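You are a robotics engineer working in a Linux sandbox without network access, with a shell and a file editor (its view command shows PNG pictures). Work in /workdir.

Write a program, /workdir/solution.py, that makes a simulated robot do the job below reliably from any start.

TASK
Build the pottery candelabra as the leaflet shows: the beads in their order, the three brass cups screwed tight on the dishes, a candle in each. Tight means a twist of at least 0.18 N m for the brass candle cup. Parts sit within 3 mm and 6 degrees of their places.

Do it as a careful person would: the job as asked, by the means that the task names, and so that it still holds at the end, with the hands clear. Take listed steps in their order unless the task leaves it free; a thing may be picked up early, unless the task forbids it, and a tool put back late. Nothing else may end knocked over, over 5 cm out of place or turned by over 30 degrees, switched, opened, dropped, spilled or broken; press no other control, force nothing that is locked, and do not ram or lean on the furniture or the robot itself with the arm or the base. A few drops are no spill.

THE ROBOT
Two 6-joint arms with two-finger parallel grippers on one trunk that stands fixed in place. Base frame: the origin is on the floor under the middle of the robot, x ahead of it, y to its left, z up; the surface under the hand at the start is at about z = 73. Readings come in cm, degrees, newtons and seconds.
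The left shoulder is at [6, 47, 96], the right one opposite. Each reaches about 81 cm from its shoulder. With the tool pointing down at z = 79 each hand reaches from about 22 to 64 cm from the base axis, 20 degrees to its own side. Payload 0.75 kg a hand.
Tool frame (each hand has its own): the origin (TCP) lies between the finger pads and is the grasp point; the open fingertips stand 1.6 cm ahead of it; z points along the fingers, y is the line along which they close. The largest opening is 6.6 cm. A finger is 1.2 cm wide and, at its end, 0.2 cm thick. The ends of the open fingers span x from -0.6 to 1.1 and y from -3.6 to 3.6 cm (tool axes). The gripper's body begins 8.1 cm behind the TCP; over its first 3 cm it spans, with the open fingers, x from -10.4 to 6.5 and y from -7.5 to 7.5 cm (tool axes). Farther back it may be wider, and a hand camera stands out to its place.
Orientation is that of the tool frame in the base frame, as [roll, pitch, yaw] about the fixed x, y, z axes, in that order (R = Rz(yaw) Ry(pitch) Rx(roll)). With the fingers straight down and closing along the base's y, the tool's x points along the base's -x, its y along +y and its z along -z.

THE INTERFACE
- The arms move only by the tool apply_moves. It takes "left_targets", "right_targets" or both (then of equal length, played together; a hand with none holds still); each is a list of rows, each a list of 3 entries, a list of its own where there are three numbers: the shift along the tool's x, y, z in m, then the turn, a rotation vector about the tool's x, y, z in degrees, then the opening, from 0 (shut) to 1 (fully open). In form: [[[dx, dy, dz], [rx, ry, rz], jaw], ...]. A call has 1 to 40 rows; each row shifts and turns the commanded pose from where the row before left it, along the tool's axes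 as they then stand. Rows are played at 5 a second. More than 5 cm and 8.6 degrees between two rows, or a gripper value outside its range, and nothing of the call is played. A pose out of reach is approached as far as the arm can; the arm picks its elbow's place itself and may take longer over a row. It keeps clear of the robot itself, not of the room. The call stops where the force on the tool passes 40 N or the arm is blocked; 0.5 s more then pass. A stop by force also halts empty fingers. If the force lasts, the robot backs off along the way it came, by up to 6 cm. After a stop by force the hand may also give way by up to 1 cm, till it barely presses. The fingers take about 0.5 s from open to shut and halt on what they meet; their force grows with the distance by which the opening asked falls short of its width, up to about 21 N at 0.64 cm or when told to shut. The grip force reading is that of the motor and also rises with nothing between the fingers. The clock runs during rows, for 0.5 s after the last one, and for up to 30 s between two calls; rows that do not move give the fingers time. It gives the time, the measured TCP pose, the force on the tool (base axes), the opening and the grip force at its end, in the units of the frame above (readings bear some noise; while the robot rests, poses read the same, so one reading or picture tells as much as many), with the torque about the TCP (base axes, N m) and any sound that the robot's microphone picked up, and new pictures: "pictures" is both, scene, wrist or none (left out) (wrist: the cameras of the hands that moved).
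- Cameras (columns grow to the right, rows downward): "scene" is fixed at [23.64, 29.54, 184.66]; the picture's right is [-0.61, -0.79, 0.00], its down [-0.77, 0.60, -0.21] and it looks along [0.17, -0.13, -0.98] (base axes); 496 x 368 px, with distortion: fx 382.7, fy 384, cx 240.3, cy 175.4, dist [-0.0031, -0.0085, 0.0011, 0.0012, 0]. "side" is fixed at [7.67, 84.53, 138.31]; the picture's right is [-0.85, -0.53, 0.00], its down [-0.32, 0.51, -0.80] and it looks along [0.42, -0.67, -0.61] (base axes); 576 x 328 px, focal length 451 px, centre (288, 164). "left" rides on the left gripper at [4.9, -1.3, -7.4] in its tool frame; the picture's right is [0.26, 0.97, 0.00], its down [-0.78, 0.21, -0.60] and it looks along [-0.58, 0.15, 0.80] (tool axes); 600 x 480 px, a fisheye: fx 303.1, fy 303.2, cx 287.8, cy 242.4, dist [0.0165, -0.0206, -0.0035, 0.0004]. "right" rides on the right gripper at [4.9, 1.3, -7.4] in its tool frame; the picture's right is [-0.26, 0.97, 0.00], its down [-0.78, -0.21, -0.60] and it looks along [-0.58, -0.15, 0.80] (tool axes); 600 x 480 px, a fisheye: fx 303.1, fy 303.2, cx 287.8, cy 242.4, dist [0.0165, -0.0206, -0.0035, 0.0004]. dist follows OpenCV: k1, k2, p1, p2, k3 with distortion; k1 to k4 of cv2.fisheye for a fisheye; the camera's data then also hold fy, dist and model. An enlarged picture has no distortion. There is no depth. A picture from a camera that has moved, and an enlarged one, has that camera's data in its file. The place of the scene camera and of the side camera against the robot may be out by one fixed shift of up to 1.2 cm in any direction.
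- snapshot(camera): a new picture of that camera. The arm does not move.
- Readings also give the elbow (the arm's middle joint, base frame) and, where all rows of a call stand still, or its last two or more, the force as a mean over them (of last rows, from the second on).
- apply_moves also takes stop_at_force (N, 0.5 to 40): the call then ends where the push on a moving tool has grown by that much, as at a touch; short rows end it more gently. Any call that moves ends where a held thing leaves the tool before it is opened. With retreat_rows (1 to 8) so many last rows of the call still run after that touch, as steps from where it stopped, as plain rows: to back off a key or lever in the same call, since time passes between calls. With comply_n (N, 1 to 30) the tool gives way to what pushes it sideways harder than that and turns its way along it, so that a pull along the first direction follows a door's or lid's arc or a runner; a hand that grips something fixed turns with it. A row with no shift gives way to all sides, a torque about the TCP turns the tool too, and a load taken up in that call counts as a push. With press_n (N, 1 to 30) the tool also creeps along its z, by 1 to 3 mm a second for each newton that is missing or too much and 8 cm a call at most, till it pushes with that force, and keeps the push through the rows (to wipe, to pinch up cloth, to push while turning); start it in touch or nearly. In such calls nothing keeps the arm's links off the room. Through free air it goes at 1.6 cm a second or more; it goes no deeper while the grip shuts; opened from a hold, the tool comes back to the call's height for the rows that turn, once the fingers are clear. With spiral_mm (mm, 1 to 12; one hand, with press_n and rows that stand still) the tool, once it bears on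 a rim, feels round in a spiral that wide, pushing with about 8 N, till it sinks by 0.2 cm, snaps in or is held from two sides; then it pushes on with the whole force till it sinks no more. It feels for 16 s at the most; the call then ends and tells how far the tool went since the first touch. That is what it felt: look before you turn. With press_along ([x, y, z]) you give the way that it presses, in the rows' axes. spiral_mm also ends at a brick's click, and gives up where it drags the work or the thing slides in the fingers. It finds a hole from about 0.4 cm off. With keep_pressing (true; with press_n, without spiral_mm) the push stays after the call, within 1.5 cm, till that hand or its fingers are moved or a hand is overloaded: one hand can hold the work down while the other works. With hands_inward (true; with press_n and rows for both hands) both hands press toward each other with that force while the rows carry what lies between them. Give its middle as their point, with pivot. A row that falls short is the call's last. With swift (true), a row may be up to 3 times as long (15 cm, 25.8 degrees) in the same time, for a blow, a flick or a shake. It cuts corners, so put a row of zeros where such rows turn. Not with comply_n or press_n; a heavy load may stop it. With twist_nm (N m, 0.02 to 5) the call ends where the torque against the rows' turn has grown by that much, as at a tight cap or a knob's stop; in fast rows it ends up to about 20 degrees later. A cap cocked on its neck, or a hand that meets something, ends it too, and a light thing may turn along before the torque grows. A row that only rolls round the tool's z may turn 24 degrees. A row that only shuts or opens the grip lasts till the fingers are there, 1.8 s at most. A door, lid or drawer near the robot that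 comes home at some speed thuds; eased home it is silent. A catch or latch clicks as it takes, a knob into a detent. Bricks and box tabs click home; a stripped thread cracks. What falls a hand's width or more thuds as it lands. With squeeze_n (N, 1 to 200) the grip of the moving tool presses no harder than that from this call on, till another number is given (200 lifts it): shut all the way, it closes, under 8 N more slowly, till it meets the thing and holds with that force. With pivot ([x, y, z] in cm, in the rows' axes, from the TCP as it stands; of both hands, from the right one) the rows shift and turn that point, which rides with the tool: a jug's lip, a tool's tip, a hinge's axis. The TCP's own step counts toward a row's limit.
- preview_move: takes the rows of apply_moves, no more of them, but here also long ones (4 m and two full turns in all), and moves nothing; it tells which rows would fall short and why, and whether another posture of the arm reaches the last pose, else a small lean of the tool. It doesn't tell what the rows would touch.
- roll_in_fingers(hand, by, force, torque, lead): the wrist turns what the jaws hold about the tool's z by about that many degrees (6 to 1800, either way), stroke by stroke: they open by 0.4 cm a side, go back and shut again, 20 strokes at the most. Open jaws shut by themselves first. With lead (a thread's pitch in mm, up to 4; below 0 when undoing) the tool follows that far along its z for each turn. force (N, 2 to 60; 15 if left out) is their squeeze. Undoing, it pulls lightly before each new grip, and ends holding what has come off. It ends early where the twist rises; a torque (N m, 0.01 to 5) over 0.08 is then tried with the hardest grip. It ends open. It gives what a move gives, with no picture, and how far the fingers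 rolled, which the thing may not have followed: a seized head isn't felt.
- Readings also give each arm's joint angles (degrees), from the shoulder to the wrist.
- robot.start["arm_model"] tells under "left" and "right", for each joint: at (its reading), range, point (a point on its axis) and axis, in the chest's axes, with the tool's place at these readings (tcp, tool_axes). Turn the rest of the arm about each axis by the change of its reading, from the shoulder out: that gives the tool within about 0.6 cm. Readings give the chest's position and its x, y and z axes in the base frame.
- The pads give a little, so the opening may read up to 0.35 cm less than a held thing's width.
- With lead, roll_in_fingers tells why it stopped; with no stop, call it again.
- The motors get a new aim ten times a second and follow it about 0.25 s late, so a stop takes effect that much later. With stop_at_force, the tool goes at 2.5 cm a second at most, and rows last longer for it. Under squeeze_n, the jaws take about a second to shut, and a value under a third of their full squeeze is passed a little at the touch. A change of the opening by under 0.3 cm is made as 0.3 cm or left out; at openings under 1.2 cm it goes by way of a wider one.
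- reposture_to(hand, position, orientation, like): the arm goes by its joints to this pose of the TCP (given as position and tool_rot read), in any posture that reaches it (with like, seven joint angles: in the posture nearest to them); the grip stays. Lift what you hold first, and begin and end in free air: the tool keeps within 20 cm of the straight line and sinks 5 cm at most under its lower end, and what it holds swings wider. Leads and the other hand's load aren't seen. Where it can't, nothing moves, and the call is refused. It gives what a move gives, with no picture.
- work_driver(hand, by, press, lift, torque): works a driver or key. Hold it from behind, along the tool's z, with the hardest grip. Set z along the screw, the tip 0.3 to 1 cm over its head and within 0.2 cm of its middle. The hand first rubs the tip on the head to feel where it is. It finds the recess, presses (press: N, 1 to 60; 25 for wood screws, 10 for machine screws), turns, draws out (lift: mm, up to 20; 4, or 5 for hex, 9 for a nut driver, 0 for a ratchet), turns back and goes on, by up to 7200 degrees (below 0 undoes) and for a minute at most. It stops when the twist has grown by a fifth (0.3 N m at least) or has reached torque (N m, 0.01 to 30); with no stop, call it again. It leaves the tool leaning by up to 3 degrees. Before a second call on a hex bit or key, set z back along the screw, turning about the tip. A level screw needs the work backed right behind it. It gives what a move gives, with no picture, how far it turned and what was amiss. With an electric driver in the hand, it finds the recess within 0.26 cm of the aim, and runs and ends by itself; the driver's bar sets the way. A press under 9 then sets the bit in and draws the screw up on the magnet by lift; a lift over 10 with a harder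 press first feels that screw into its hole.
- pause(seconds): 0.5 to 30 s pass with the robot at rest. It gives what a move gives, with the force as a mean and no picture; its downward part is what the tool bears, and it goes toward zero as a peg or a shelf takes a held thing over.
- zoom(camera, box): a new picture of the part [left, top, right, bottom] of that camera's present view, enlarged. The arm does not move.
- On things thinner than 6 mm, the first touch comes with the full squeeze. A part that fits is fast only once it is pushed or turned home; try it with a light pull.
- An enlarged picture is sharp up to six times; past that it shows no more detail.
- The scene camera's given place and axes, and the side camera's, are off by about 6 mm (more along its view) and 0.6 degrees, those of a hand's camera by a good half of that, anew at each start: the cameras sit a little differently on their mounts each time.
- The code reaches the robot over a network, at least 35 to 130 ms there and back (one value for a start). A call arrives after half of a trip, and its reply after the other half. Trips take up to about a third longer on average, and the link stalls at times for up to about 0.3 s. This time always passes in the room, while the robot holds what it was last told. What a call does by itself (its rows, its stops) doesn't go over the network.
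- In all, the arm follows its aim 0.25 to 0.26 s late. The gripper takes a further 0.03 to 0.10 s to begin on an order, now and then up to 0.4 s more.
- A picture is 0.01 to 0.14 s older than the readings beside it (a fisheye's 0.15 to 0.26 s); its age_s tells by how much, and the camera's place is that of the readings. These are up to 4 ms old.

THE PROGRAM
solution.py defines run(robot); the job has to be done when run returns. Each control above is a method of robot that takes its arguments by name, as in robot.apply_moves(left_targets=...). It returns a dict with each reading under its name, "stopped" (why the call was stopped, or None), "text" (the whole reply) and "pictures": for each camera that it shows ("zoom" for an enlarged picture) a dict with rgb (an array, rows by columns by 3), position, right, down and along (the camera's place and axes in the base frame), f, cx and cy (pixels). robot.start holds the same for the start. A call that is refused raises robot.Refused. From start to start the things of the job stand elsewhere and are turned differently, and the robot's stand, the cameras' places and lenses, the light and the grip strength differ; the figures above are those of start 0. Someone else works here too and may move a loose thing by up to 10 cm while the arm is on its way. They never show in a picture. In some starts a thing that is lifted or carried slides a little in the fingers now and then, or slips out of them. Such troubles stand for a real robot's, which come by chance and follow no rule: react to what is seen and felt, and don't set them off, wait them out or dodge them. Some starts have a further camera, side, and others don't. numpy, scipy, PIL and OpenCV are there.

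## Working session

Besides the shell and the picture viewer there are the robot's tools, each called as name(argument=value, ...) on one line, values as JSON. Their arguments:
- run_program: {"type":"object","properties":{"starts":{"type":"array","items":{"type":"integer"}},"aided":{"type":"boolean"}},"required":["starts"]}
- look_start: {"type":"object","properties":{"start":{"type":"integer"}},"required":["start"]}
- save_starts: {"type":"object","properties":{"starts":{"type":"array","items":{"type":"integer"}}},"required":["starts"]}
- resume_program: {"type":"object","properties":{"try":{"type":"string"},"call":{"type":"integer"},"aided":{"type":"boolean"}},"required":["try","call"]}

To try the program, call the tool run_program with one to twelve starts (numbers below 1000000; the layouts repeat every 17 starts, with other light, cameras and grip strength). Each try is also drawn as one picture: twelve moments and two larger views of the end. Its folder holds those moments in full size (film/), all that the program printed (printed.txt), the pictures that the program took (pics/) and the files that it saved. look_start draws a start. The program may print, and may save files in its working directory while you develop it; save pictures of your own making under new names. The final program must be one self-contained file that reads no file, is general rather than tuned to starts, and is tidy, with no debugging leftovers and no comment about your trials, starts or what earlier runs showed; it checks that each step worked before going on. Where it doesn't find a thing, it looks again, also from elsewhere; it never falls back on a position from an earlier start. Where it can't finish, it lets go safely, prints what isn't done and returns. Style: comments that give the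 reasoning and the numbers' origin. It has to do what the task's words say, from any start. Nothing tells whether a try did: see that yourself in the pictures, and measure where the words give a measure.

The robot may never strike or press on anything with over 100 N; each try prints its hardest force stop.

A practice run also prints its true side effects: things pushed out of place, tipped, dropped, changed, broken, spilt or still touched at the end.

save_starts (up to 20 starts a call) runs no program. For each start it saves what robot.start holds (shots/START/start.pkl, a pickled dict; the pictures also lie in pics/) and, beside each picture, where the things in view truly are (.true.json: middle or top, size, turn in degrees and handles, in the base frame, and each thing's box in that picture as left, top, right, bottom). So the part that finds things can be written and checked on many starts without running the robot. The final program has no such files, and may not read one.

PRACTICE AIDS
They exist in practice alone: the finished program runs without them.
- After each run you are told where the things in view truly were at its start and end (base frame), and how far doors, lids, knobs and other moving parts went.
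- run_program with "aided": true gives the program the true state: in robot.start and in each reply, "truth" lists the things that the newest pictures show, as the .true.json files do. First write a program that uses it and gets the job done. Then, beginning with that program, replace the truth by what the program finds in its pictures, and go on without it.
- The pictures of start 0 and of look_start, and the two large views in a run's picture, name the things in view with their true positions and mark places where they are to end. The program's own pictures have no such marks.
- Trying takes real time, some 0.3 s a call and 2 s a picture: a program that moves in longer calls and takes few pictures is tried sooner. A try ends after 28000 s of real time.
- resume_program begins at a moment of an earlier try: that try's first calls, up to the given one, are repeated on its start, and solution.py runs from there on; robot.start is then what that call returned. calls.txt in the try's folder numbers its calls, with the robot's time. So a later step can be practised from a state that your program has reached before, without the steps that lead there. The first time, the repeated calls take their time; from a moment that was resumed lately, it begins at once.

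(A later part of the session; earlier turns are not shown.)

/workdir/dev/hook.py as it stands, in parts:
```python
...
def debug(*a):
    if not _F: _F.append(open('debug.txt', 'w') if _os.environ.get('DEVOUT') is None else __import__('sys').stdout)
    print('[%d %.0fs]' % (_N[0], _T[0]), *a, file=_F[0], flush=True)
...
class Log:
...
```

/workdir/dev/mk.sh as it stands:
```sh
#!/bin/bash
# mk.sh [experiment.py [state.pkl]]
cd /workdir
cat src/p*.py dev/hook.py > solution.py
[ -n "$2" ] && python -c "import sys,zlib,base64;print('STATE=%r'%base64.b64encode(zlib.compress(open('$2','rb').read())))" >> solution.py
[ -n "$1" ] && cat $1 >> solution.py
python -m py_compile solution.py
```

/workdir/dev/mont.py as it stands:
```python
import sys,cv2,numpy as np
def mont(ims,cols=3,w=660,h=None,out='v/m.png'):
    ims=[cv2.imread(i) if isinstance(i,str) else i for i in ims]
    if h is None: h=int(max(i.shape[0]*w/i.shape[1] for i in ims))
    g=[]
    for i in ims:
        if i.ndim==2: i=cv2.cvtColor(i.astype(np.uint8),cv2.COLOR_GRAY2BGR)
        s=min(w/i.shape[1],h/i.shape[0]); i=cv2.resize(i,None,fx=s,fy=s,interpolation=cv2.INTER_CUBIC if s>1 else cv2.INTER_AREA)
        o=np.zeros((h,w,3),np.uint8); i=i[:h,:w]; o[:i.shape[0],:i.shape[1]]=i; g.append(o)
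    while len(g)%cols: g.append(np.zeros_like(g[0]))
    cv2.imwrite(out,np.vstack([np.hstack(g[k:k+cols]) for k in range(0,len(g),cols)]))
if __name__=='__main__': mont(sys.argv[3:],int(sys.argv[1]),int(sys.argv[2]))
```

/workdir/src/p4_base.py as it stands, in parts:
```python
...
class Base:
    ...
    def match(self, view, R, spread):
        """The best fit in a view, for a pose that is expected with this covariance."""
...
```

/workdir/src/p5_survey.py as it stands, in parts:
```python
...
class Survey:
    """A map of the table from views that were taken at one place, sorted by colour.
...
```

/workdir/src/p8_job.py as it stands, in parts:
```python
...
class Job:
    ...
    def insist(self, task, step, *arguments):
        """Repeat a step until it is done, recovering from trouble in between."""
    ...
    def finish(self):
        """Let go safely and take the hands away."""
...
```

```bash
cd /workdir && cat > dev/x4.py <<'EOF'
_fb = Survey.find_base; BLIND=[True]
def _find(s):
    if len(s.tiles) > 1 and BLIND[0]:
        BLIND[0] = False; debug('(overhead base search blinded)', _fb(s)); return None
    r = _fb(s); debug('found', r and r[0]); return r
Survey.find_base = _find
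def run(robot):
    robot = Log(robot); job = Job(robot)
    job.insist('base', job.place_base)
    job.insist('first', job.add, 0, 0)
    BLIND[0] = True; job.unsure = True
    job.insist('second', job.add, 2, 0)
    job.finish()
EOF
bash dev/mk.sh dev/x4.py
```

```text
(no output)
```

run_program(starts=[210,229,218])

```text
start 210: the program ran to its end; ended at 231 s after 121 calls; force stops 0; side effects: none; picture: runs/026_start210/film.png
truly, at the start (base frame, cm): candelabra base middle [48.0, 10.0, 80.3], turned -90.0 degrees; diamond bead middle [37.8, 14.7, 74.6], turned -64.0 degrees; ball bead middle [28.9, -7.5, 74.6], turned -29.0 degrees; disc bead middle [50.8, 39.6, 74.6], turned -2.0 degrees; drip dish middle [49.4, -14.1, 74.5], turned -67.0 degrees; beeswax candle middle [55.5, 19.1, 77.3], turned -119.0 degrees; ball bead middle [30.6, 35.0, 74.6], turned -105.0 degrees; disc bead middle [61.4, 11.1, 74.6], turned 110.0 degrees; barrel bead middle [39.3, 45.6, 76.4], turned 92.0 degrees; drip dish middle [60.6, -26.6, 74.5], turned 83.0 degrees; beeswax candle middle [69.8, 13.0, 77.3], turned -110.0 degrees; diamond bead middle [32.0, -22.6, 74.2], turned -180.0 degrees; ball bead middle [62.4, 20.2, 75.5], turned -46.0 degrees; disc bead middle [57.9, -36.4, 73.7], turned 134.0 degrees; drip dish middle [65.6, 47.6, 74.5], turned -48.0 degrees; beeswax candle middle [58.9, 36.9, 77.3], turned 73.0 degrees
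truly, at the end (base frame, cm): candelabra base middle [28.0, 11.8, 79.4], turned -88.0 degrees; diamond bead middle [27.8, 21.8, 76.2], turned -122.0 degrees; ball bead middle [28.9, -7.5, 74.6], turned -29.0 degrees; disc bead middle [50.8, 39.6, 74.6], turned -2.0 degrees; drip dish middle [49.4, -14.1, 74.5], turned -67.0 degrees; beeswax candle middle [55.5, 19.1, 77.3], turned -119.0 degrees; ball bead middle [30.6, 35.0, 74.6], turned -105.0 degrees; disc bead middle [61.4, 11.1, 74.6], turned 110.0 degrees; barrel bead middle [39.3, 45.6, 76.4], turned 92.0 degrees; drip dish middle [60.6, -26.6, 74.5], turned 83.0 degrees; beeswax candle middle [69.8, 13.0, 77.3], turned -110.0 degrees; diamond bead middle [28.3, 1.8, 76.2], turned 138.0 degrees; ball bead middle [62.4, 20.2, 75.5], turned -46.0 degrees; disc bead middle [57.9, -36.4, 73.7], turned 134.0 degrees; drip dish middle [65.6, 47.6, 74.5], turned -48.0 degrees; beeswax candle middle [58.9, 36.9, 77.3], turned 73.0 degrees
Trouble while trying to base: the base is not where it was expected.

start 229: the program ran to its end; ended at 247 s after 137 calls; force stops 0; side effects: none; picture: runs/026_start229/film.png
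truly, at the start (base frame, cm): candelabra base middle [42.9, 6.9, 80.1], turned 166.0 degrees; diamond bead middle [44.2, 20.5, 75.1], turned -121.0 degrees; ball bead middle [42.4, -36.1, 74.6], turned 179.0 degrees; disc bead middle [56.7, 35.5, 74.6], turned -97.0 degrees; drip dish middle [57.5, -23.5, 74.5], turned -90.0 degrees; beeswax candle middle [64.8, -7.0, 77.3], turned 34.0 degrees; ball bead middle [38.2, 36.5, 74.6], turned 170.0 degrees; disc bead middle [63.2, 13.1, 74.6], turned 101.0 degrees; barrel bead middle [47.6, 43.7, 76.4], turned -27.0 degrees; drip dish middle [57.4, -33.5, 74.5], turned 125.0 degrees; beeswax candle middle [62.4, -0.9, 77.3], turned -112.0 degrees; diamond bead middle [39.4, -25.7, 74.2], turned 102.0 degrees; ball bead middle [72.2, 25.6, 75.5], turned -111.0 degrees; disc bead middle [53.8, -14.3, 74.6], turned 129.0 degrees; drip dish middle [67.8, 43.5, 74.5], turned 23.0 degrees; beeswax candle middle [76.7, 36.9, 77.3], turned -151.0 degrees
truly, at the end (base frame, cm): candelabra base middle [33.5, 11.8, 79.9], turned 173.0 degrees; diamond bead middle [43.5, 10.7, 77.1], turned -130.0 degrees; ball bead middle [42.4, -36.1, 74.6], turned 179.0 degrees; disc bead middle [56.7, 35.5, 74.6], turned -97.0 degrees; drip dish middle [57.5, -23.5, 74.5], turned -90.0 degrees; beeswax candle middle [64.8, -7.0, 77.3], turned 34.0 degrees; ball bead middle [38.2, 36.5, 74.6], turned 170.0 degrees; disc bead middle [63.2, 13.1, 74.6], turned 101.0 degrees; barrel bead middle [47.6, 43.7, 76.4], turned -27.0 degrees; drip dish middle [57.4, -33.5, 74.5], turned 125.0 degrees; beeswax candle middle [62.4, -0.9, 77.3], turned -112.0 degrees; diamond bead middle [23.7, 12.9, 76.3], turned -68.0 degrees; ball bead middle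 [72.2, 25.6, 75.5], turned -111.0 degrees; disc bead middle [53.8, -14.3, 74.6], turned 129.0 degrees; drip dish middle [67.8, 43.5, 74.5], turned 23.0 degrees; beeswax candle middle [76.7, 36.9, 77.3], turned -151.0 degrees
Trouble while trying to second: the diamond is not where it was seen.

start 218: the program ran to its end; ended at 216 s after 116 calls; force stops 0; side effects: none; picture: runs/026_start218/film.png
truly, at the start (base frame, cm): candelabra base middle [41.1, 14.6, 80.2], turned 0.0 degrees; diamond bead middle [29.6, 1.8, 74.2], turned 121.0 degrees; ball bead middle [30.8, -12.4, 74.6], turned -93.0 degrees; disc bead middle [64.8, 48.8, 74.6], turned -131.0 degrees; drip dish middle [50.1, -30.7, 74.3], turned -156.0 degrees; beeswax candle middle [66.4, 2.5, 77.3], turned -103.0 degrees; ball bead middle [32.7, 39.3, 74.6], turned -10.0 degrees; disc bead middle [58.9, 2.6, 74.6], turned -78.0 degrees; barrel bead middle [44.3, 41.5, 76.4], turned 112.0 degrees; drip dish middle [61.5, -23.9, 74.5], turned 124.0 degrees; beeswax candle middle [54.2, -11.5, 77.3], turned -98.0 degrees; diamond bead middle [59.6, -13.1, 75.1], turned 11.0 degrees; ball bead middle [65.0, 11.9, 75.5], turned -23.0 degrees; disc bead middle [40.6, -22.7, 74.6], turned -78.0 degrees; drip dish middle [54.8, 46.7, 74.5], turned -31.0 degrees; beeswax candle middle [67.3, 36.6, 77.3], turned -11.0 degrees
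truly, at the end (base frame, cm): candelabra base middle [35.0, 11.2, 80.0], turned 0.0 degrees; diamond bead middle [25.1, 11.2, 76.3], turned 72.0 degrees; ball bead middle [30.8, -12.4, 74.6], turned -93.0 degrees; disc bead middle [64.8, 48.8, 74.6], turned -131.0 degrees; drip dish middle [50.1, -30.7, 74.3], turned -156.0 degrees; beeswax candle middle [66.4, 2.5, 77.3], turned -103.0 degrees; ball bead middle [32.7, 39.3, 74.6], turned -10.0 degrees; disc bead middle [58.9, 2.6, 74.6], turned -78.0 degrees; barrel bead middle [44.3, 41.5, 76.4], turned 112.0 degrees; drip dish middle [61.5, -23.9, 74.5], turned 125.0 degrees; beeswax candle middle [29.5, -24.1, 76.4], turned -87.0 degrees; diamond bead middle [45.0, 11.3, 77.2], turned 6.0 degrees; ball bead middle [65.0, 11.9, 75.5], turned -22.0 degrees; disc bead middle [40.6, -22.7, 74.6], turned -78.0 degrees; drip dish middle [54.8, 46.7, 74.5], turned -31.0 degrees; beeswax candle middle [67.3, 36.6, 77.3], turned -11.0 degrees
```

```bash
cd /workdir && for s in 210 229 218; do echo "== $s"; grep -E "blinded|found|base in map|TROUBLE|offset|locate|survey" runs/026_start$s/debug.txt | cut -c1-230; done; grep -v "  follow" runs/026_start210/debug.txt | head -30 | cut -c1-200
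```

```text
== 210
[11 3s] base in map 0.85 90
[11 3s] (overhead base search blinded) (array([48.31,  8.37, 75.73]), array([[ 0., -1.,  0.],
[13 8s] base in map 0.48 90
[13 8s] found [50.41  1.93 75.73]
[13 8s] survey [50.41  1.93 75.73] ['dish 50 -16 0.89', 'dish 66 46 0.89', 'diamond 32 -24 0.88', 'dish 61 -29 0.87', 'ball 63 19 0.83', 'disc 62 10 0.81', 'disc 51 38 0.79', 'candle 70 12 0.78', 'disc 58 -38 0.78', 'cup 48 -39 0.
[15 25s] TROUBLE the base is not where it was expected
[26 29s] base in map 0.85 90
[26 29s] found [48.31  8.37 75.73]
[26 29s] survey [48.31  8.37 75.73] ['dish 50 -16 0.90', 'dish 66 46 0.89', 'diamond 32 -24 0.89', 'dish 61 -29 0.87', 'ball 63 19 0.83', 'disc 62 10 0.81', 'disc 51 38 0.79', 'disc 58 -38 0.78', 'cup 48 -39 0.78', 'cup 42 -13 0.7
[31 57s] offset [0.19 1.63 0.  ] base [48.5  10.   75.97] [  0.11  -0.82 -89.47]
[32 59s] locate diamond 0.84 len 45 [38.24 14.63 74.65] [ 0.36 -0.2   0.41] axis [-0.5   0.    0.86] [2.71 2.7  2.7  2.68 2.68 2.68]
[33 69s] locate diamond 0.83 len 46 [38.15 14.59 74.65] [-0.09 -0.04 -0.  ] axis [-0.5  -0.01  0.87] [2.71 2.71 2.71 2.7  2.7  1.69]
[63 116s] base in map 0.87 93
[63 116s] found [28.27 10.29 74.83]
[63 116s] survey [28.27 10.29 74.83] ['dish 50 -14 0.90', 'dish 67 48 0.89', 'diamond 33 -23 0.89', 'dish 61 -27 0.86', 'ball 63 20 0.83', 'disc 62 11 0.82', 'diamond 46 33 0.81', 'disc 52 40 0.79', 'disc 59 -37 0.78', 'cup 48 -38
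[64 128s] offset [0.19 1.44 0.  ] base [28.42 11.41 74.79] [ -0.02  -0.79 -88.02]
[65 133s] locate diamond 0.81 len 48 [45.07 32.81 75.11] [-0.43  0.08  0.02] axis [-0.02 -0.    1.  ] [2.82 2.81 2.79 2.69 2.68 2.68]
[94 168s] base in map 0.82 93
[94 168s] (overhead base search blinded) (array([28.27, 10.29, 74.83]), array([[-0.05, -1.  ,  0.  ],
[94 168s] survey [28.14 10.18 75.01] ['dish 66 48 0.89', 'dish 50 -14 0.89', 'diamond 32 -23 0.89', 'dish 61 -27 0.87', 'ball 63 20 0.83', 'disc 62 11 0.81', 'disc 51 40 0.79', 'disc 58 -37 0.79', 'candle 56 19 0.78', 'candle 71 1
[100 197s] locate diamond 0.84 len 46 [ 31.44 -22.76  74.09] [-0.94  0.11 -0.13] axis [-0.02  0.01  1.  ] [2.81 2.8  2.79 2.69 2.68 2.67]
== 229
[11 3s] base in map 0.83 168
[11 3s] (overhead base search blinded) (array([43.81,  6.16, 75.58]), array([[-0.98, -0.21,  0.  ],
[13 8s] base in map 0.69 159
[13 8s] found [43.51  8.69 74.98]
[13 8s] survey [43.51  8.69 74.98] ['dish 58 -24 0.86', 'dish 58 -34 0.85', 'diamond 40 -26 0.84', 'ball 73 25 0.83', 'barrel 48 43 0.83', 'cup 66 -18 0.80', 'cup 67 30 0.79', 'dish 68 43 0.79', 'cup 62 -44 0.79', 'ball 39 36 0.79
[47 79s] base in map 0.88 174
[47 79s] found [35.1  13.11 74.98]
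[47 79s] survey [35.1  13.11 74.98] ['dish 58 -24 0.86', 'dish 58 -34 0.84', 'diamond 40 -26 0.84', 'ball 73 25 0.83', 'barrel 48 44 0.82', 'cup 66 -18 0.80', 'dish 68 43 0.79', 'cup 62 -44 0.79', 'ball 43 -36 0.78', 'ball 39 36 0
[48 91s] offset [0.37 0.09 0.  ] base [35.47 13.2  75.56] [ -4.1   -0.51 172.73]
[69 113s] base in map 0.87 174
[69 113s] found [34.3  11.51 74.98]
[69 113s] survey [34.3  11.51 74.98] ['dish 58 -24 0.86', 'dish 58 -34 0.84', 'diamond 40 -26 0.84', 'barrel 49 44 0.83', 'ball 73 25 0.82', 'dish 69 43 0.79', 'cup 62 -44 0.79', 'cup 67 -17 0.79', 'ball 39 36 0.78', 'ball 43 -36 
[70 123s] offset [0.4  0.02 0.  ] base [34.73 11.45 75.59] [ -4.16  -0.83 172.85]
[71 127s] locate diamond 0.82 len 48 [45.17 20.01 75.33] [ 0.12 -0.08  0.33] axis [-0.   -0.01  1.  ] [2.78 2.77 2.62 2.62 2.6  2.6 ]
[101 162s] base in map 0.81 174
[101 162s] (overhead base search blinded) (array([34.3 , 11.51, 74.98]), array([[-0.99, -0.1 ,  0.  ],
[101 162s] survey [34.11 11.49 75.63] ['dish 58 -24 0.86', 'dish 58 -34 0.85', 'diamond 40 -26 0.83', 'barrel 49 44 0.83', 'ball 73 25 0.82', 'cup 67 -18 0.80', 'cup 67 30 0.80', 'dish 69 43 0.79', 'cup 62 -44 0.79', 'ball 39 36 0
[103 180s] locate diamond 0.00 len 0 [ 38.68 -20.83  71.82] [-1.71  5.32 -2.31] axis [0. 0. 1.] [0. 0. 0. 0. 0. 0.]
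[103 180s] TROUBLE the diamond is not where it was seen
[114 187s] base in map 0.81 174
[114 187s] found [34.3  11.51 74.98]
[114 187s] survey [34.3  11.51 74.98] ['dish 58 -24 0.86', 'dish 58 -34 0.84', 'diamond 40 -26 0.84', 'ball 73 25 0.83', 'barrel 49 44 0.82', 'cup 67 -18 0.80', 'cup 67 30 0.80', 'dish 69 43 0.79', 'cup 62 -44 0.79', 'ball 39 36 0
[116 204s] locate diamond 0.84 len 43 [ 39.92 -26.59  74.46] [-0.48 -0.44  0.33] axis [-0.01  0.01  1.  ] [2.78 2.76 2.75 1.6  1.59 1.54]
== 218
[11 4s] base in map 0.88 0
[11 4s] (overhead base search blinded) (array([39.8 , 14.75, 75.58]), array([[ 1., -0.,  0.],
[13 9s] base in map 0.59 174
[13 9s] found [37.58 13.24 75.58]
[13 9s] survey [37.58 13.24 75.58] ['dish 54 47 0.86', 'dish 60 -24 0.86', 'cup 48 -8 0.86', 'diamond 58 -13 0.84', 'disc 64 49 0.83', 'cup 57 -37 0.83', 'disc 39 -22 0.82', 'barrel 43 42 0.82', 'cup 58 39 0.82', 'ball 64 12 0.81'
[46 80s] base in map 0.87 0
[46 80s] found [33.9  11.5  74.98]
[46 80s] survey [33.9  11.5  74.98] ['dish 60 -24 0.86', 'dish 54 47 0.86', 'diamond 58 -13 0.84', 'disc 64 49 0.84', 'cup 57 -37 0.83', 'disc 39 -22 0.82', 'cup 48 -8 0.82', 'barrel 43 42 0.81', 'ball 64 12 0.81', 'disc 58 3 0.79
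[47 91s] offset [ 1.93 -0.11  0.  ] base [35.83 11.39 75.77] [-0.4  -3.14  1.11]
[48 96s] locate diamond 0.84 len 48 [30.23  1.82 74.57] [-0.08 -0.28  0.41] axis [-0.01  0.    1.  ] [2.84 2.84 2.7  2.7  2.6  2.44]
[80 136s] base in map 0.82 0
[80 136s] (overhead base search blinded) (array([33.9 , 11.5 , 74.98]), array([[ 1., -0.,  0.],
[80 136s] survey [33.85 11.58 75.76] ['dish 56 47 0.86', 'dish 62 -24 0.86', 'cup 50 -9 0.86', 'diamond 60 -13 0.84', 'disc 66 49 0.84', 'cup 59 -38 0.83', 'disc 41 -22 0.82', 'barrel 45 42 0.81', 'ball 66 12 0.81', 'candle 67 2 0
[82 155s] locate candle 0.82 len 26 [ 54.82 -11.34  78.01] [0.07 0.08 0.85] axis [-0.  0.  1.] [2.32 2.26 1.4  1.38 1.34 1.03]
[95 178s] locate diamond 0.86 len 44 [ 60.42 -12.78  76.18] [0.32 0.12 1.1 ] axis [-0.02 -0.    1.  ] [2.81 2.67 1.93 1.77 1.51 1.44]
[0 0s] ===== base
[11 3s] base in map 0.85 90
[11 3s] (overhead base search blinded) (array([48.31,  8.37, 75.73]), array([[ 0., -1.,  0.],
       [ 1.,  0.,  0.],
       [ 0.,  0.,  1.]]))
[13 8s] base in map 0.48 90
[13 8s] found [50.41  1.93 75.73]
[13 8s] survey [50.41  1.93 75.73] ['dish 50 -16 0.89', 'dish 66 46 0.89', 'diamond 32 -24 0.88', 'dish 61 -29 0.87', 'ball 63 19 0.83', 'disc 62 10 0.81', 'disc 51 38 0.79', 'candle 70 12 0.78', 'dis
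[14 20s] camera left [-0.03 -0.04 -0.76] [ 0.09 -0.02 -0.14] [np.float64(0.96), np.float64(0.96)]
[14 20s] ends 0.48 0.51
[14 20s] sight left score 0.51 len 115 doubt 3.77 [-1.38 -1.73 -0.28  2.2  -3.8  -3.3 ]
[15 25s] sight left score 0.42 len 99 doubt 0.25 [-0.12 -0.12  0.16 -0.13  0.39  0.04]
[15 25s] TROUBLE the base is not where it was expected
[26 29s] base in map 0.85 90
[26 29s] found [48.31  8.37 75.73]
[26 29s] survey [48.31  8.37 75.73] ['dish 50 -16 0.90', 'dish 66 46 0.89', 'diamond 32 -24 0.89', 'dish 61 -29 0.87', 'ball 63 19 0.83', 'disc 62 10 0.81', 'disc 51 38 0.79', 'disc 58 -38 0.78', 'cup
[27 42s] sight left score 0.86 len 131 doubt 1.53 [ 1.17  2.27  0.23  1.27 -2.76 -0.88]
[28 46s] sight left score 0.93 len 98 doubt 0.25 [-0.22  0.18 -0.08  0.23  0.54  0.02]
[29 49s] sight left score 0.85 len 122 doubt 0.64 [-0.21 -0.32  0.13  0.39 -0.46 -0.57]
[30 54s] sight left score 0.90 len 127 doubt 0.20 [ 0.15  0.2  -0.06  0.33 -0.22  0.16]
[31 57s] sight left score 0.85 len 134 doubt 0.22 [ 0.09  0.    0.04 -0.02 -0.14 -0.08]
[31 57s] offset [0.19 1.63 0.  ] base [48.5  10.   75.97] [  0.11  -0.82 -89.47]
[31 57s] drag [-21.   1.   0.] ['diamond'] left cost 3.5
[31 57s] grasp left diamond [37.89 14.83 74.24] cost 15.5 lean 5 [46.75 37.44 97.26 -5.81 42.33 55.7 ]
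[32 59s] locate diamond 0.84 len 45 [38.24 14.63 74.65] [ 0.36 -0.2   0.41] axis [-0.5   0.    0.86] [2.71 2.7  2.7  2.68 2.68 2.68]
[32 59s] grasp left diamond [38.24 14.63 74.65] cost 16.9 lean 0 [ 55.84  34.38 110.47 -57.38  29.63  96.22]
[33 69s] locate diamond 0.83 len 46 [38.15 14.59 74.65] [-0.09 -0.04 -0.  ] axis [-0.5  -0.01  0.87] [2.71 2.71 2.71 2.7  2.7  1.69]
[33 69s] grasp left diamond [38.15 14.59 74.65] cost 16.0 lean 0 [ 55.95  34.44 110.13 -56.13  30.06  95.02]
[34 77s] near 0.84 [-0.03  0.05 -0.01]
[35 78s] settle 0.01
```

```bash
cd /workdir && grep -v "  follow" runs/026_start229/debug.txt | awk -F'[][ ]' '$2>=101 && $2<=103' | cut -c1-200; grep -v "  follow" runs/025_start211/debug.txt | awk -F'[][ ]' '$2>=305 && $2<=325' | cut -c1-200; python dev/mont.py 2 600 runs/026_start229/ov_0103_locate.jpg runs/026_start229/im_0103_*.png runs/025_start211/ov_0309_locate.jpg runs/025_start211/im_0309_*.png
```

```text
[101 162s] base in map 0.81 174
[101 162s] (overhead base search blinded) (array([34.3 , 11.51, 74.98]), array([[-0.99, -0.1 ,  0.  ],
[101 162s] survey [34.11 11.49 75.63] ['dish 58 -24 0.86', 'dish 58 -34 0.85', 'diamond 40 -26 0.83', 'barrel 49 44 0.83', 'ball 73 25 0.82', 'cup 67 -18 0.80', 'cup 67 30 0.80', 'dish 69 43 0.79', 'c
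[101 162s] grasp right diamond [ 40.39 -26.16  74.13] cost 10.7 lean 58 [ 50.84  57.1   79.49 -40.78  89.24 148.05]
[102 173s] sight right score 0.79 len 167 doubt 1.52 [ 0.22  0.09 -0.11 -0.13 -0.06  0.1 ]
[102 173s] grasp right diamond [ 40.39 -26.16  74.13] cost 6.5 lean 56 [ 48.13  59.06  73.29 -34.59  94.06 149.6 ]
[103 180s] locate diamond 0.00 len 0 [ 38.68 -20.83  71.82] [-1.71  5.32 -2.31] axis [0. 0. 1.] [0. 0. 0. 0. 0. 0.]
[103 180s] TROUBLE the diamond is not where it was seen
[306 604s] sight right score 0.65 len 123 doubt 0.36 [ 0.02 -0.01 -0.   -0.01 -0.18 -0.11]
[306 604s] top dish 0.49 len 53 [-0.02 -0.02  0.  ] tilt 0.3
[307 608s] sight right score 0.70 len 159 doubt 0.22 [ 0.04 -0.03 -0.04 -0.01  0.25  0.01]
[307 608s] top dish 0.40 len 50 [ 0.01 -0.07  0.06] tilt 0.6
[308 614s] sight right score 0.65 len 158 doubt 0.21 [-0.17  0.02  0.06  0.    0.35  0.27]
[308 614s] top dish 0.59 len 50 [ 0.03 -0.01 -0.1 ] tilt 0.7
[308 614s] checkpoint
[308 614s] ===== put a dish on rod 2
[308 614s] grasp right dish [ 45.3  -33.29  74.56] cost 0.9 lean 20 [ 15.38  27.11 120.21  29.55  16.29 -51.12]
[309 618s] locate dish 0.49 len 54 [ 45.22 -33.17  74.46] [-0.08  0.12 -0.1 ] axis [0.01 0.   1.  ] [1.88 1.88 1.73 1.68 1.68 1.68]
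[309 618s] TROUBLE the dish is not where it was seen
[320 624s] base in map 0.67 93
[320 624s] survey [31.12 -2.06 74.83] ['dish 45 -33 0.89', 'cup 72 18 0.80', 'cup 53 -41 0.76', 'cup 59 -36 0.74', 'candle 48 -21 0.68', 'candle 51 27 0.64', 'candle 70 7 0.60']
[320 624s] grasp right dish [ 45.32 -33.29  74.56] cost 10.2 lean 20 [ 23.08  27.13 120.18 -29.53  16.3   51.1 ]
[321 634s] sight right score 0.59 len 239 doubt 1.51 [ 0.22 -2.66  0.03 -0.38  0.21  0.67]
[321 634s] offset [0.52 1.5  0.  ] base [31.86 -3.17 74.87] [ -0.42  -0.08 -86.34]
[321 634s] grasp right dish [ 45.32 -33.29  74.56] cost 9.2 lean 15 [ 21.97  28.05 116.41 -15.25  22.37  36.2 ]
[322 641s] locate dish 0.64 len 54 [ 45.31 -33.18  74.31] [-0.01  0.11 -0.24] axis [-0.02 -0.01  1.  ] [2.46 2.44 1.88 1.85 1.84 1.82]
[322 641s] grasp right dish [ 45.31 -33.18  74.59] cost 9.4 lean 20 [ 24.98  27.56 119.5  -37.55  19.25  69.87]
[323 644s] near 0.68 [-0.07  0.05  0.08]
[324 645s] settle 0.14
[325 646s] settle 0.05
```

View /workdir/v/m.png

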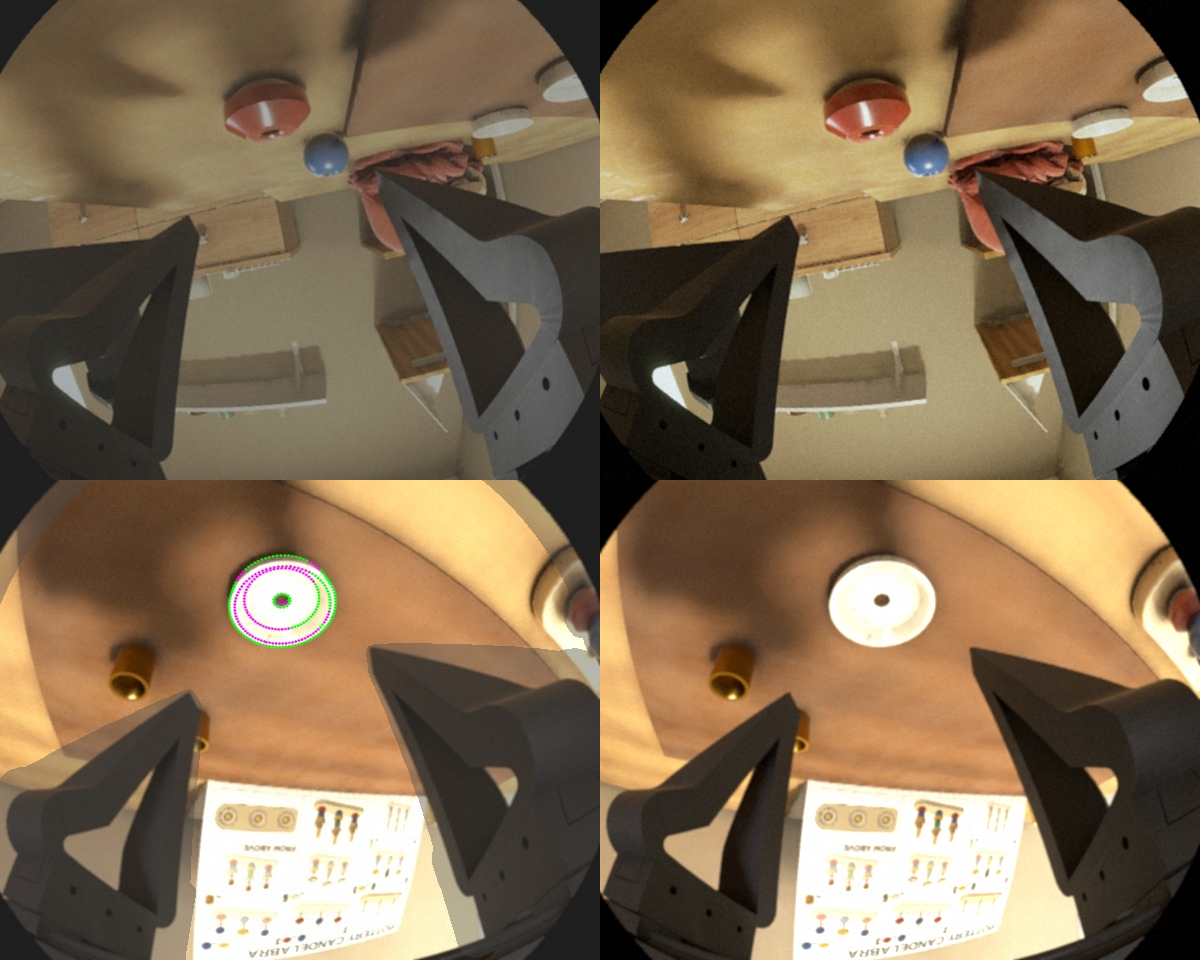

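```bash
cd /workdir && cat > dev/t41.py <<'EOF'
import glob,re,collections,numpy as np
D=collections.defaultdict(list)
for f in sorted(glob.glob('runs/02[456]*/debug.txt')):
    kind=None
    for l in open(f):
        m=re.match(r'\[(\d+) \d+s\] (top|locate|in hand) (\w+) ([\d.]+)',l)
        if m: D[m[2],m[3]].append((float(m[4]),f[5:8]+'/'+f.split('start')[1][:-10],int(m[1]))); kind=m[3]
        m=re.match(r'\[(\d+) \d+s\] near ([\d.]+)',l)
        if m: D['near',kind].append((float(m[2]),f[5:8]+'/'+f.split('start')[1][:-10],int(m[1])))
        m=re.match(r'\[(\d+) \d+s\] sight \w+ score ([\d.]+)',l)
        if m: D['sight',''].append((float(m[2]),f[5:8]+'/'+f.split('start')[1][:-10],int(m[1])))
for k in sorted(D):
    v=sorted(D[k]); print(k,len(v),'median %.2f'%np.median([x[0] for x in v]),' '.join('%.2f@%s:%d'%x for x in v[:7]))
EOF
python dev/t41.py; python - <<'EOF'
import cv2
im=cv2.imread('/workdir/runs/025_start211/im_0309_right.png')[...,::-1]
print(im[72:172:4,282].tolist())
EOF
```

```text
('in hand', 'ball') 217 median 0.78 0.59@025/211:98 0.62@025/211:99 0.63@024/220:125 0.63@025/222:97 0.64@025/233:133 0.66@024/220:95 0.66@025/211:161
('in hand', 'barrel') 57 median 0.81 0.74@025/212:239 0.74@025/222:225 0.75@024/213:230 0.75@025/235:246 0.76@024/217:292 0.76@024/220:300 0.77@024/206:248
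('in hand', 'candle') 200 median 0.73 0.54@025/222:523 0.56@024/218:616 0.58@024/215:522 0.59@024/218:617 0.59@025/209:583 0.60@024/207:626 0.60@024/215:523
('in hand', 'cup') 249 median 0.87 0.60@025/209:356 0.68@025/235:485 0.70@025/235:486 0.71@024/207:465 0.72@024/207:532 0.72@024/207:533 0.72@024/219:343
('in hand', 'diamond') 145 median 0.86 0.71@026/218:102 0.74@025/208:99 0.74@025/211:77 0.75@024/218:78 0.76@024/218:79 0.76@025/211:78 0.76@026/218:103
('in hand', 'disc') 174 median 0.83 0.65@025/233:213 0.67@025/212:173 0.70@025/233:212 0.70@025/233:280 0.71@024/214:206 0.72@025/211:180 0.72@025/212:174
('in hand', 'dish') 179 median 0.75 0.51@025/222:244 0.53@025/211:295 0.58@025/211:294 0.58@025/211:329 0.58@025/222:245 0.60@025/211:330 0.61@025/233:383
('locate', 'ball') 67 median 0.81 0.70@025/212:95 0.72@024/217:183 0.73@024/216:118 0.75@024/216:95 0.75@024/220:145 0.75@025/211:153 0.75@025/222:111
('locate', 'barrel') 20 median 0.79 0.67@025/208:261 0.70@025/212:230 0.72@025/222:217 0.73@025/235:238 0.74@025/238:219 0.75@024/214:218 0.75@024/217:284
('locate', 'candle') 70 median 0.84 0.67@025/233:633 0.68@024/217:583 0.70@025/212:531 0.71@024/217:622 0.72@024/218:631 0.72@025/222:538 0.73@024/217:642
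('locate', 'cup') 102 median 0.84 0.24@024/218:525 0.55@024/218:539 0.60@024/218:538 0.61@024/218:447 0.61@024/218:448 0.63@024/218:466 0.65@024/218:465
('locate', 'diamond') 58 median 0.81 0.00@026/229:103 0.70@025/208:46 0.72@025/211:17 0.72@025/222:70 0.73@024/214:44 0.73@024/214:67 0.74@025/212:47
('locate', 'disc') 60 median 0.83 0.67@024/216:160 0.68@025/233:205 0.75@024/214:198 0.75@024/214:199 0.75@025/211:196 0.76@024/207:234 0.76@024/207:256
('locate', 'dish') 66 median 0.71 0.49@025/211:309 0.50@024/220:351 0.52@024/206:316 0.57@025/222:238 0.60@025/211:287 0.62@024/214:237 0.62@025/212:253
('near', 'ball') 61 median 0.82 0.64@024/216:96 0.64@024/218:94 0.66@025/209:131 0.66@025/211:154 0.70@025/212:96 0.70@025/235:109 0.71@024/217:132
('near', 'barrel') 20 median 0.78 0.12@025/233:294 0.66@025/222:218 0.72@024/217:285 0.73@024/214:219 0.76@024/216:224 0.76@025/208:262 0.76@025/212:231
('near', 'candle') 65 median 0.75 0.65@024/219:558 0.66@025/208:598 0.66@025/222:491 0.67@024/217:584 0.67@024/217:623 0.67@025/211:142 0.68@025/212:532
('near', 'cup') 91 median 0.83 0.33@024/218:449 0.43@024/218:496 0.64@024/218:468 0.70@024/218:541 0.70@025/208:479 0.72@024/219:337 0.72@025/208:408
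('near', 'diamond') 52 median 0.83 0.12@024/217:98 0.75@025/211:51 0.77@024/216:51 0.77@025/208:47 0.77@026/229:117 0.78@024/220:39 0.78@025/233:82
('near', 'disc') 59 median 0.88 0.08@024/219:192 0.66@025/233:206 0.69@024/216:161 0.73@024/207:278 0.76@025/211:197 0.77@024/214:200 0.77@025/235:217
('near', 'dish') 62 median 0.74 0.09@024/220:338 0.11@025/238:262 0.14@025/209:48 0.49@025/223:327 0.53@025/222:239 0.59@025/223:350 0.60@024/206:317
('sight', '') 1666 median 0.77 0.42@026/210:15 0.51@026/210:14 0.59@025/211:321 0.60@024/206:403 0.60@024/207:384 0.60@024/214:405 0.60@025/222:499
('top', 'ball') 57 median 0.71 0.56@025/211:111 0.60@024/217:155 0.61@025/222:110 0.62@025/212:118 0.64@025/222:130 0.65@025/208:194 0.66@025/211:172
('top', 'barrel') 19 median 0.76 0.65@024/214:236 0.66@025/222:237 0.69@025/211:262 0.69@025/212:252 0.74@024/216:244 0.74@025/208:280 0.75@024/215:253
('top', 'candle') 93 median 0.68 0.43@025/211:610 0.51@025/211:611 0.53@025/211:612 0.54@024/220:686 0.55@025/211:609 0.56@025/212:595 0.56@025/222:559
('top', 'cup') 229 median 0.81 0.59@025/211:473 0.69@025/233:511 0.70@025/211:541 0.72@024/206:496 0.73@025/212:459 0.74@024/216:373 0.74@025/222:451
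('top', 'diamond') 44 median 0.78 0.69@025/211:69 0.70@024/214:86 0.70@025/212:66 0.72@025/208:114 0.72@025/222:88 0.72@026/229:135 0.73@024/218:90
('top', 'disc') 57 median 0.77 0.56@025/211:195 0.63@025/222:172 0.65@025/233:223 0.66@024/206:193 0.66@024/220:243 0.66@025/212:186 0.67@024/207:253
('top', 'dish') 189 median 0.79 0.40@025/211:307 0.49@025/211:306 0.52@024/206:301 0.52@025/233:395 0.56@024/213:286 0.56@025/233:350 0.56@025/235:303
[[56, 39, 25], [116, 94, 74], [182, 163, 138], [255, 255, 221], [255, 255, 230], [250, 251, 237], [253, 255, 254], [255, 255, 255], [254, 254, 254], [254, 254, 254], [255, 255, 245], [115, 83, 60], [111, 79, 57], [112, 92, 70], [255, 255, 247], [255, 254, 255], [255, 255, 255], [255, 253, 253], [255, 255, 245], [251, 252, 232], [255, 254, 230], [254, 255, 239], [255, 255, 252], [255, 254, 253], [189, 140, 98]]
```

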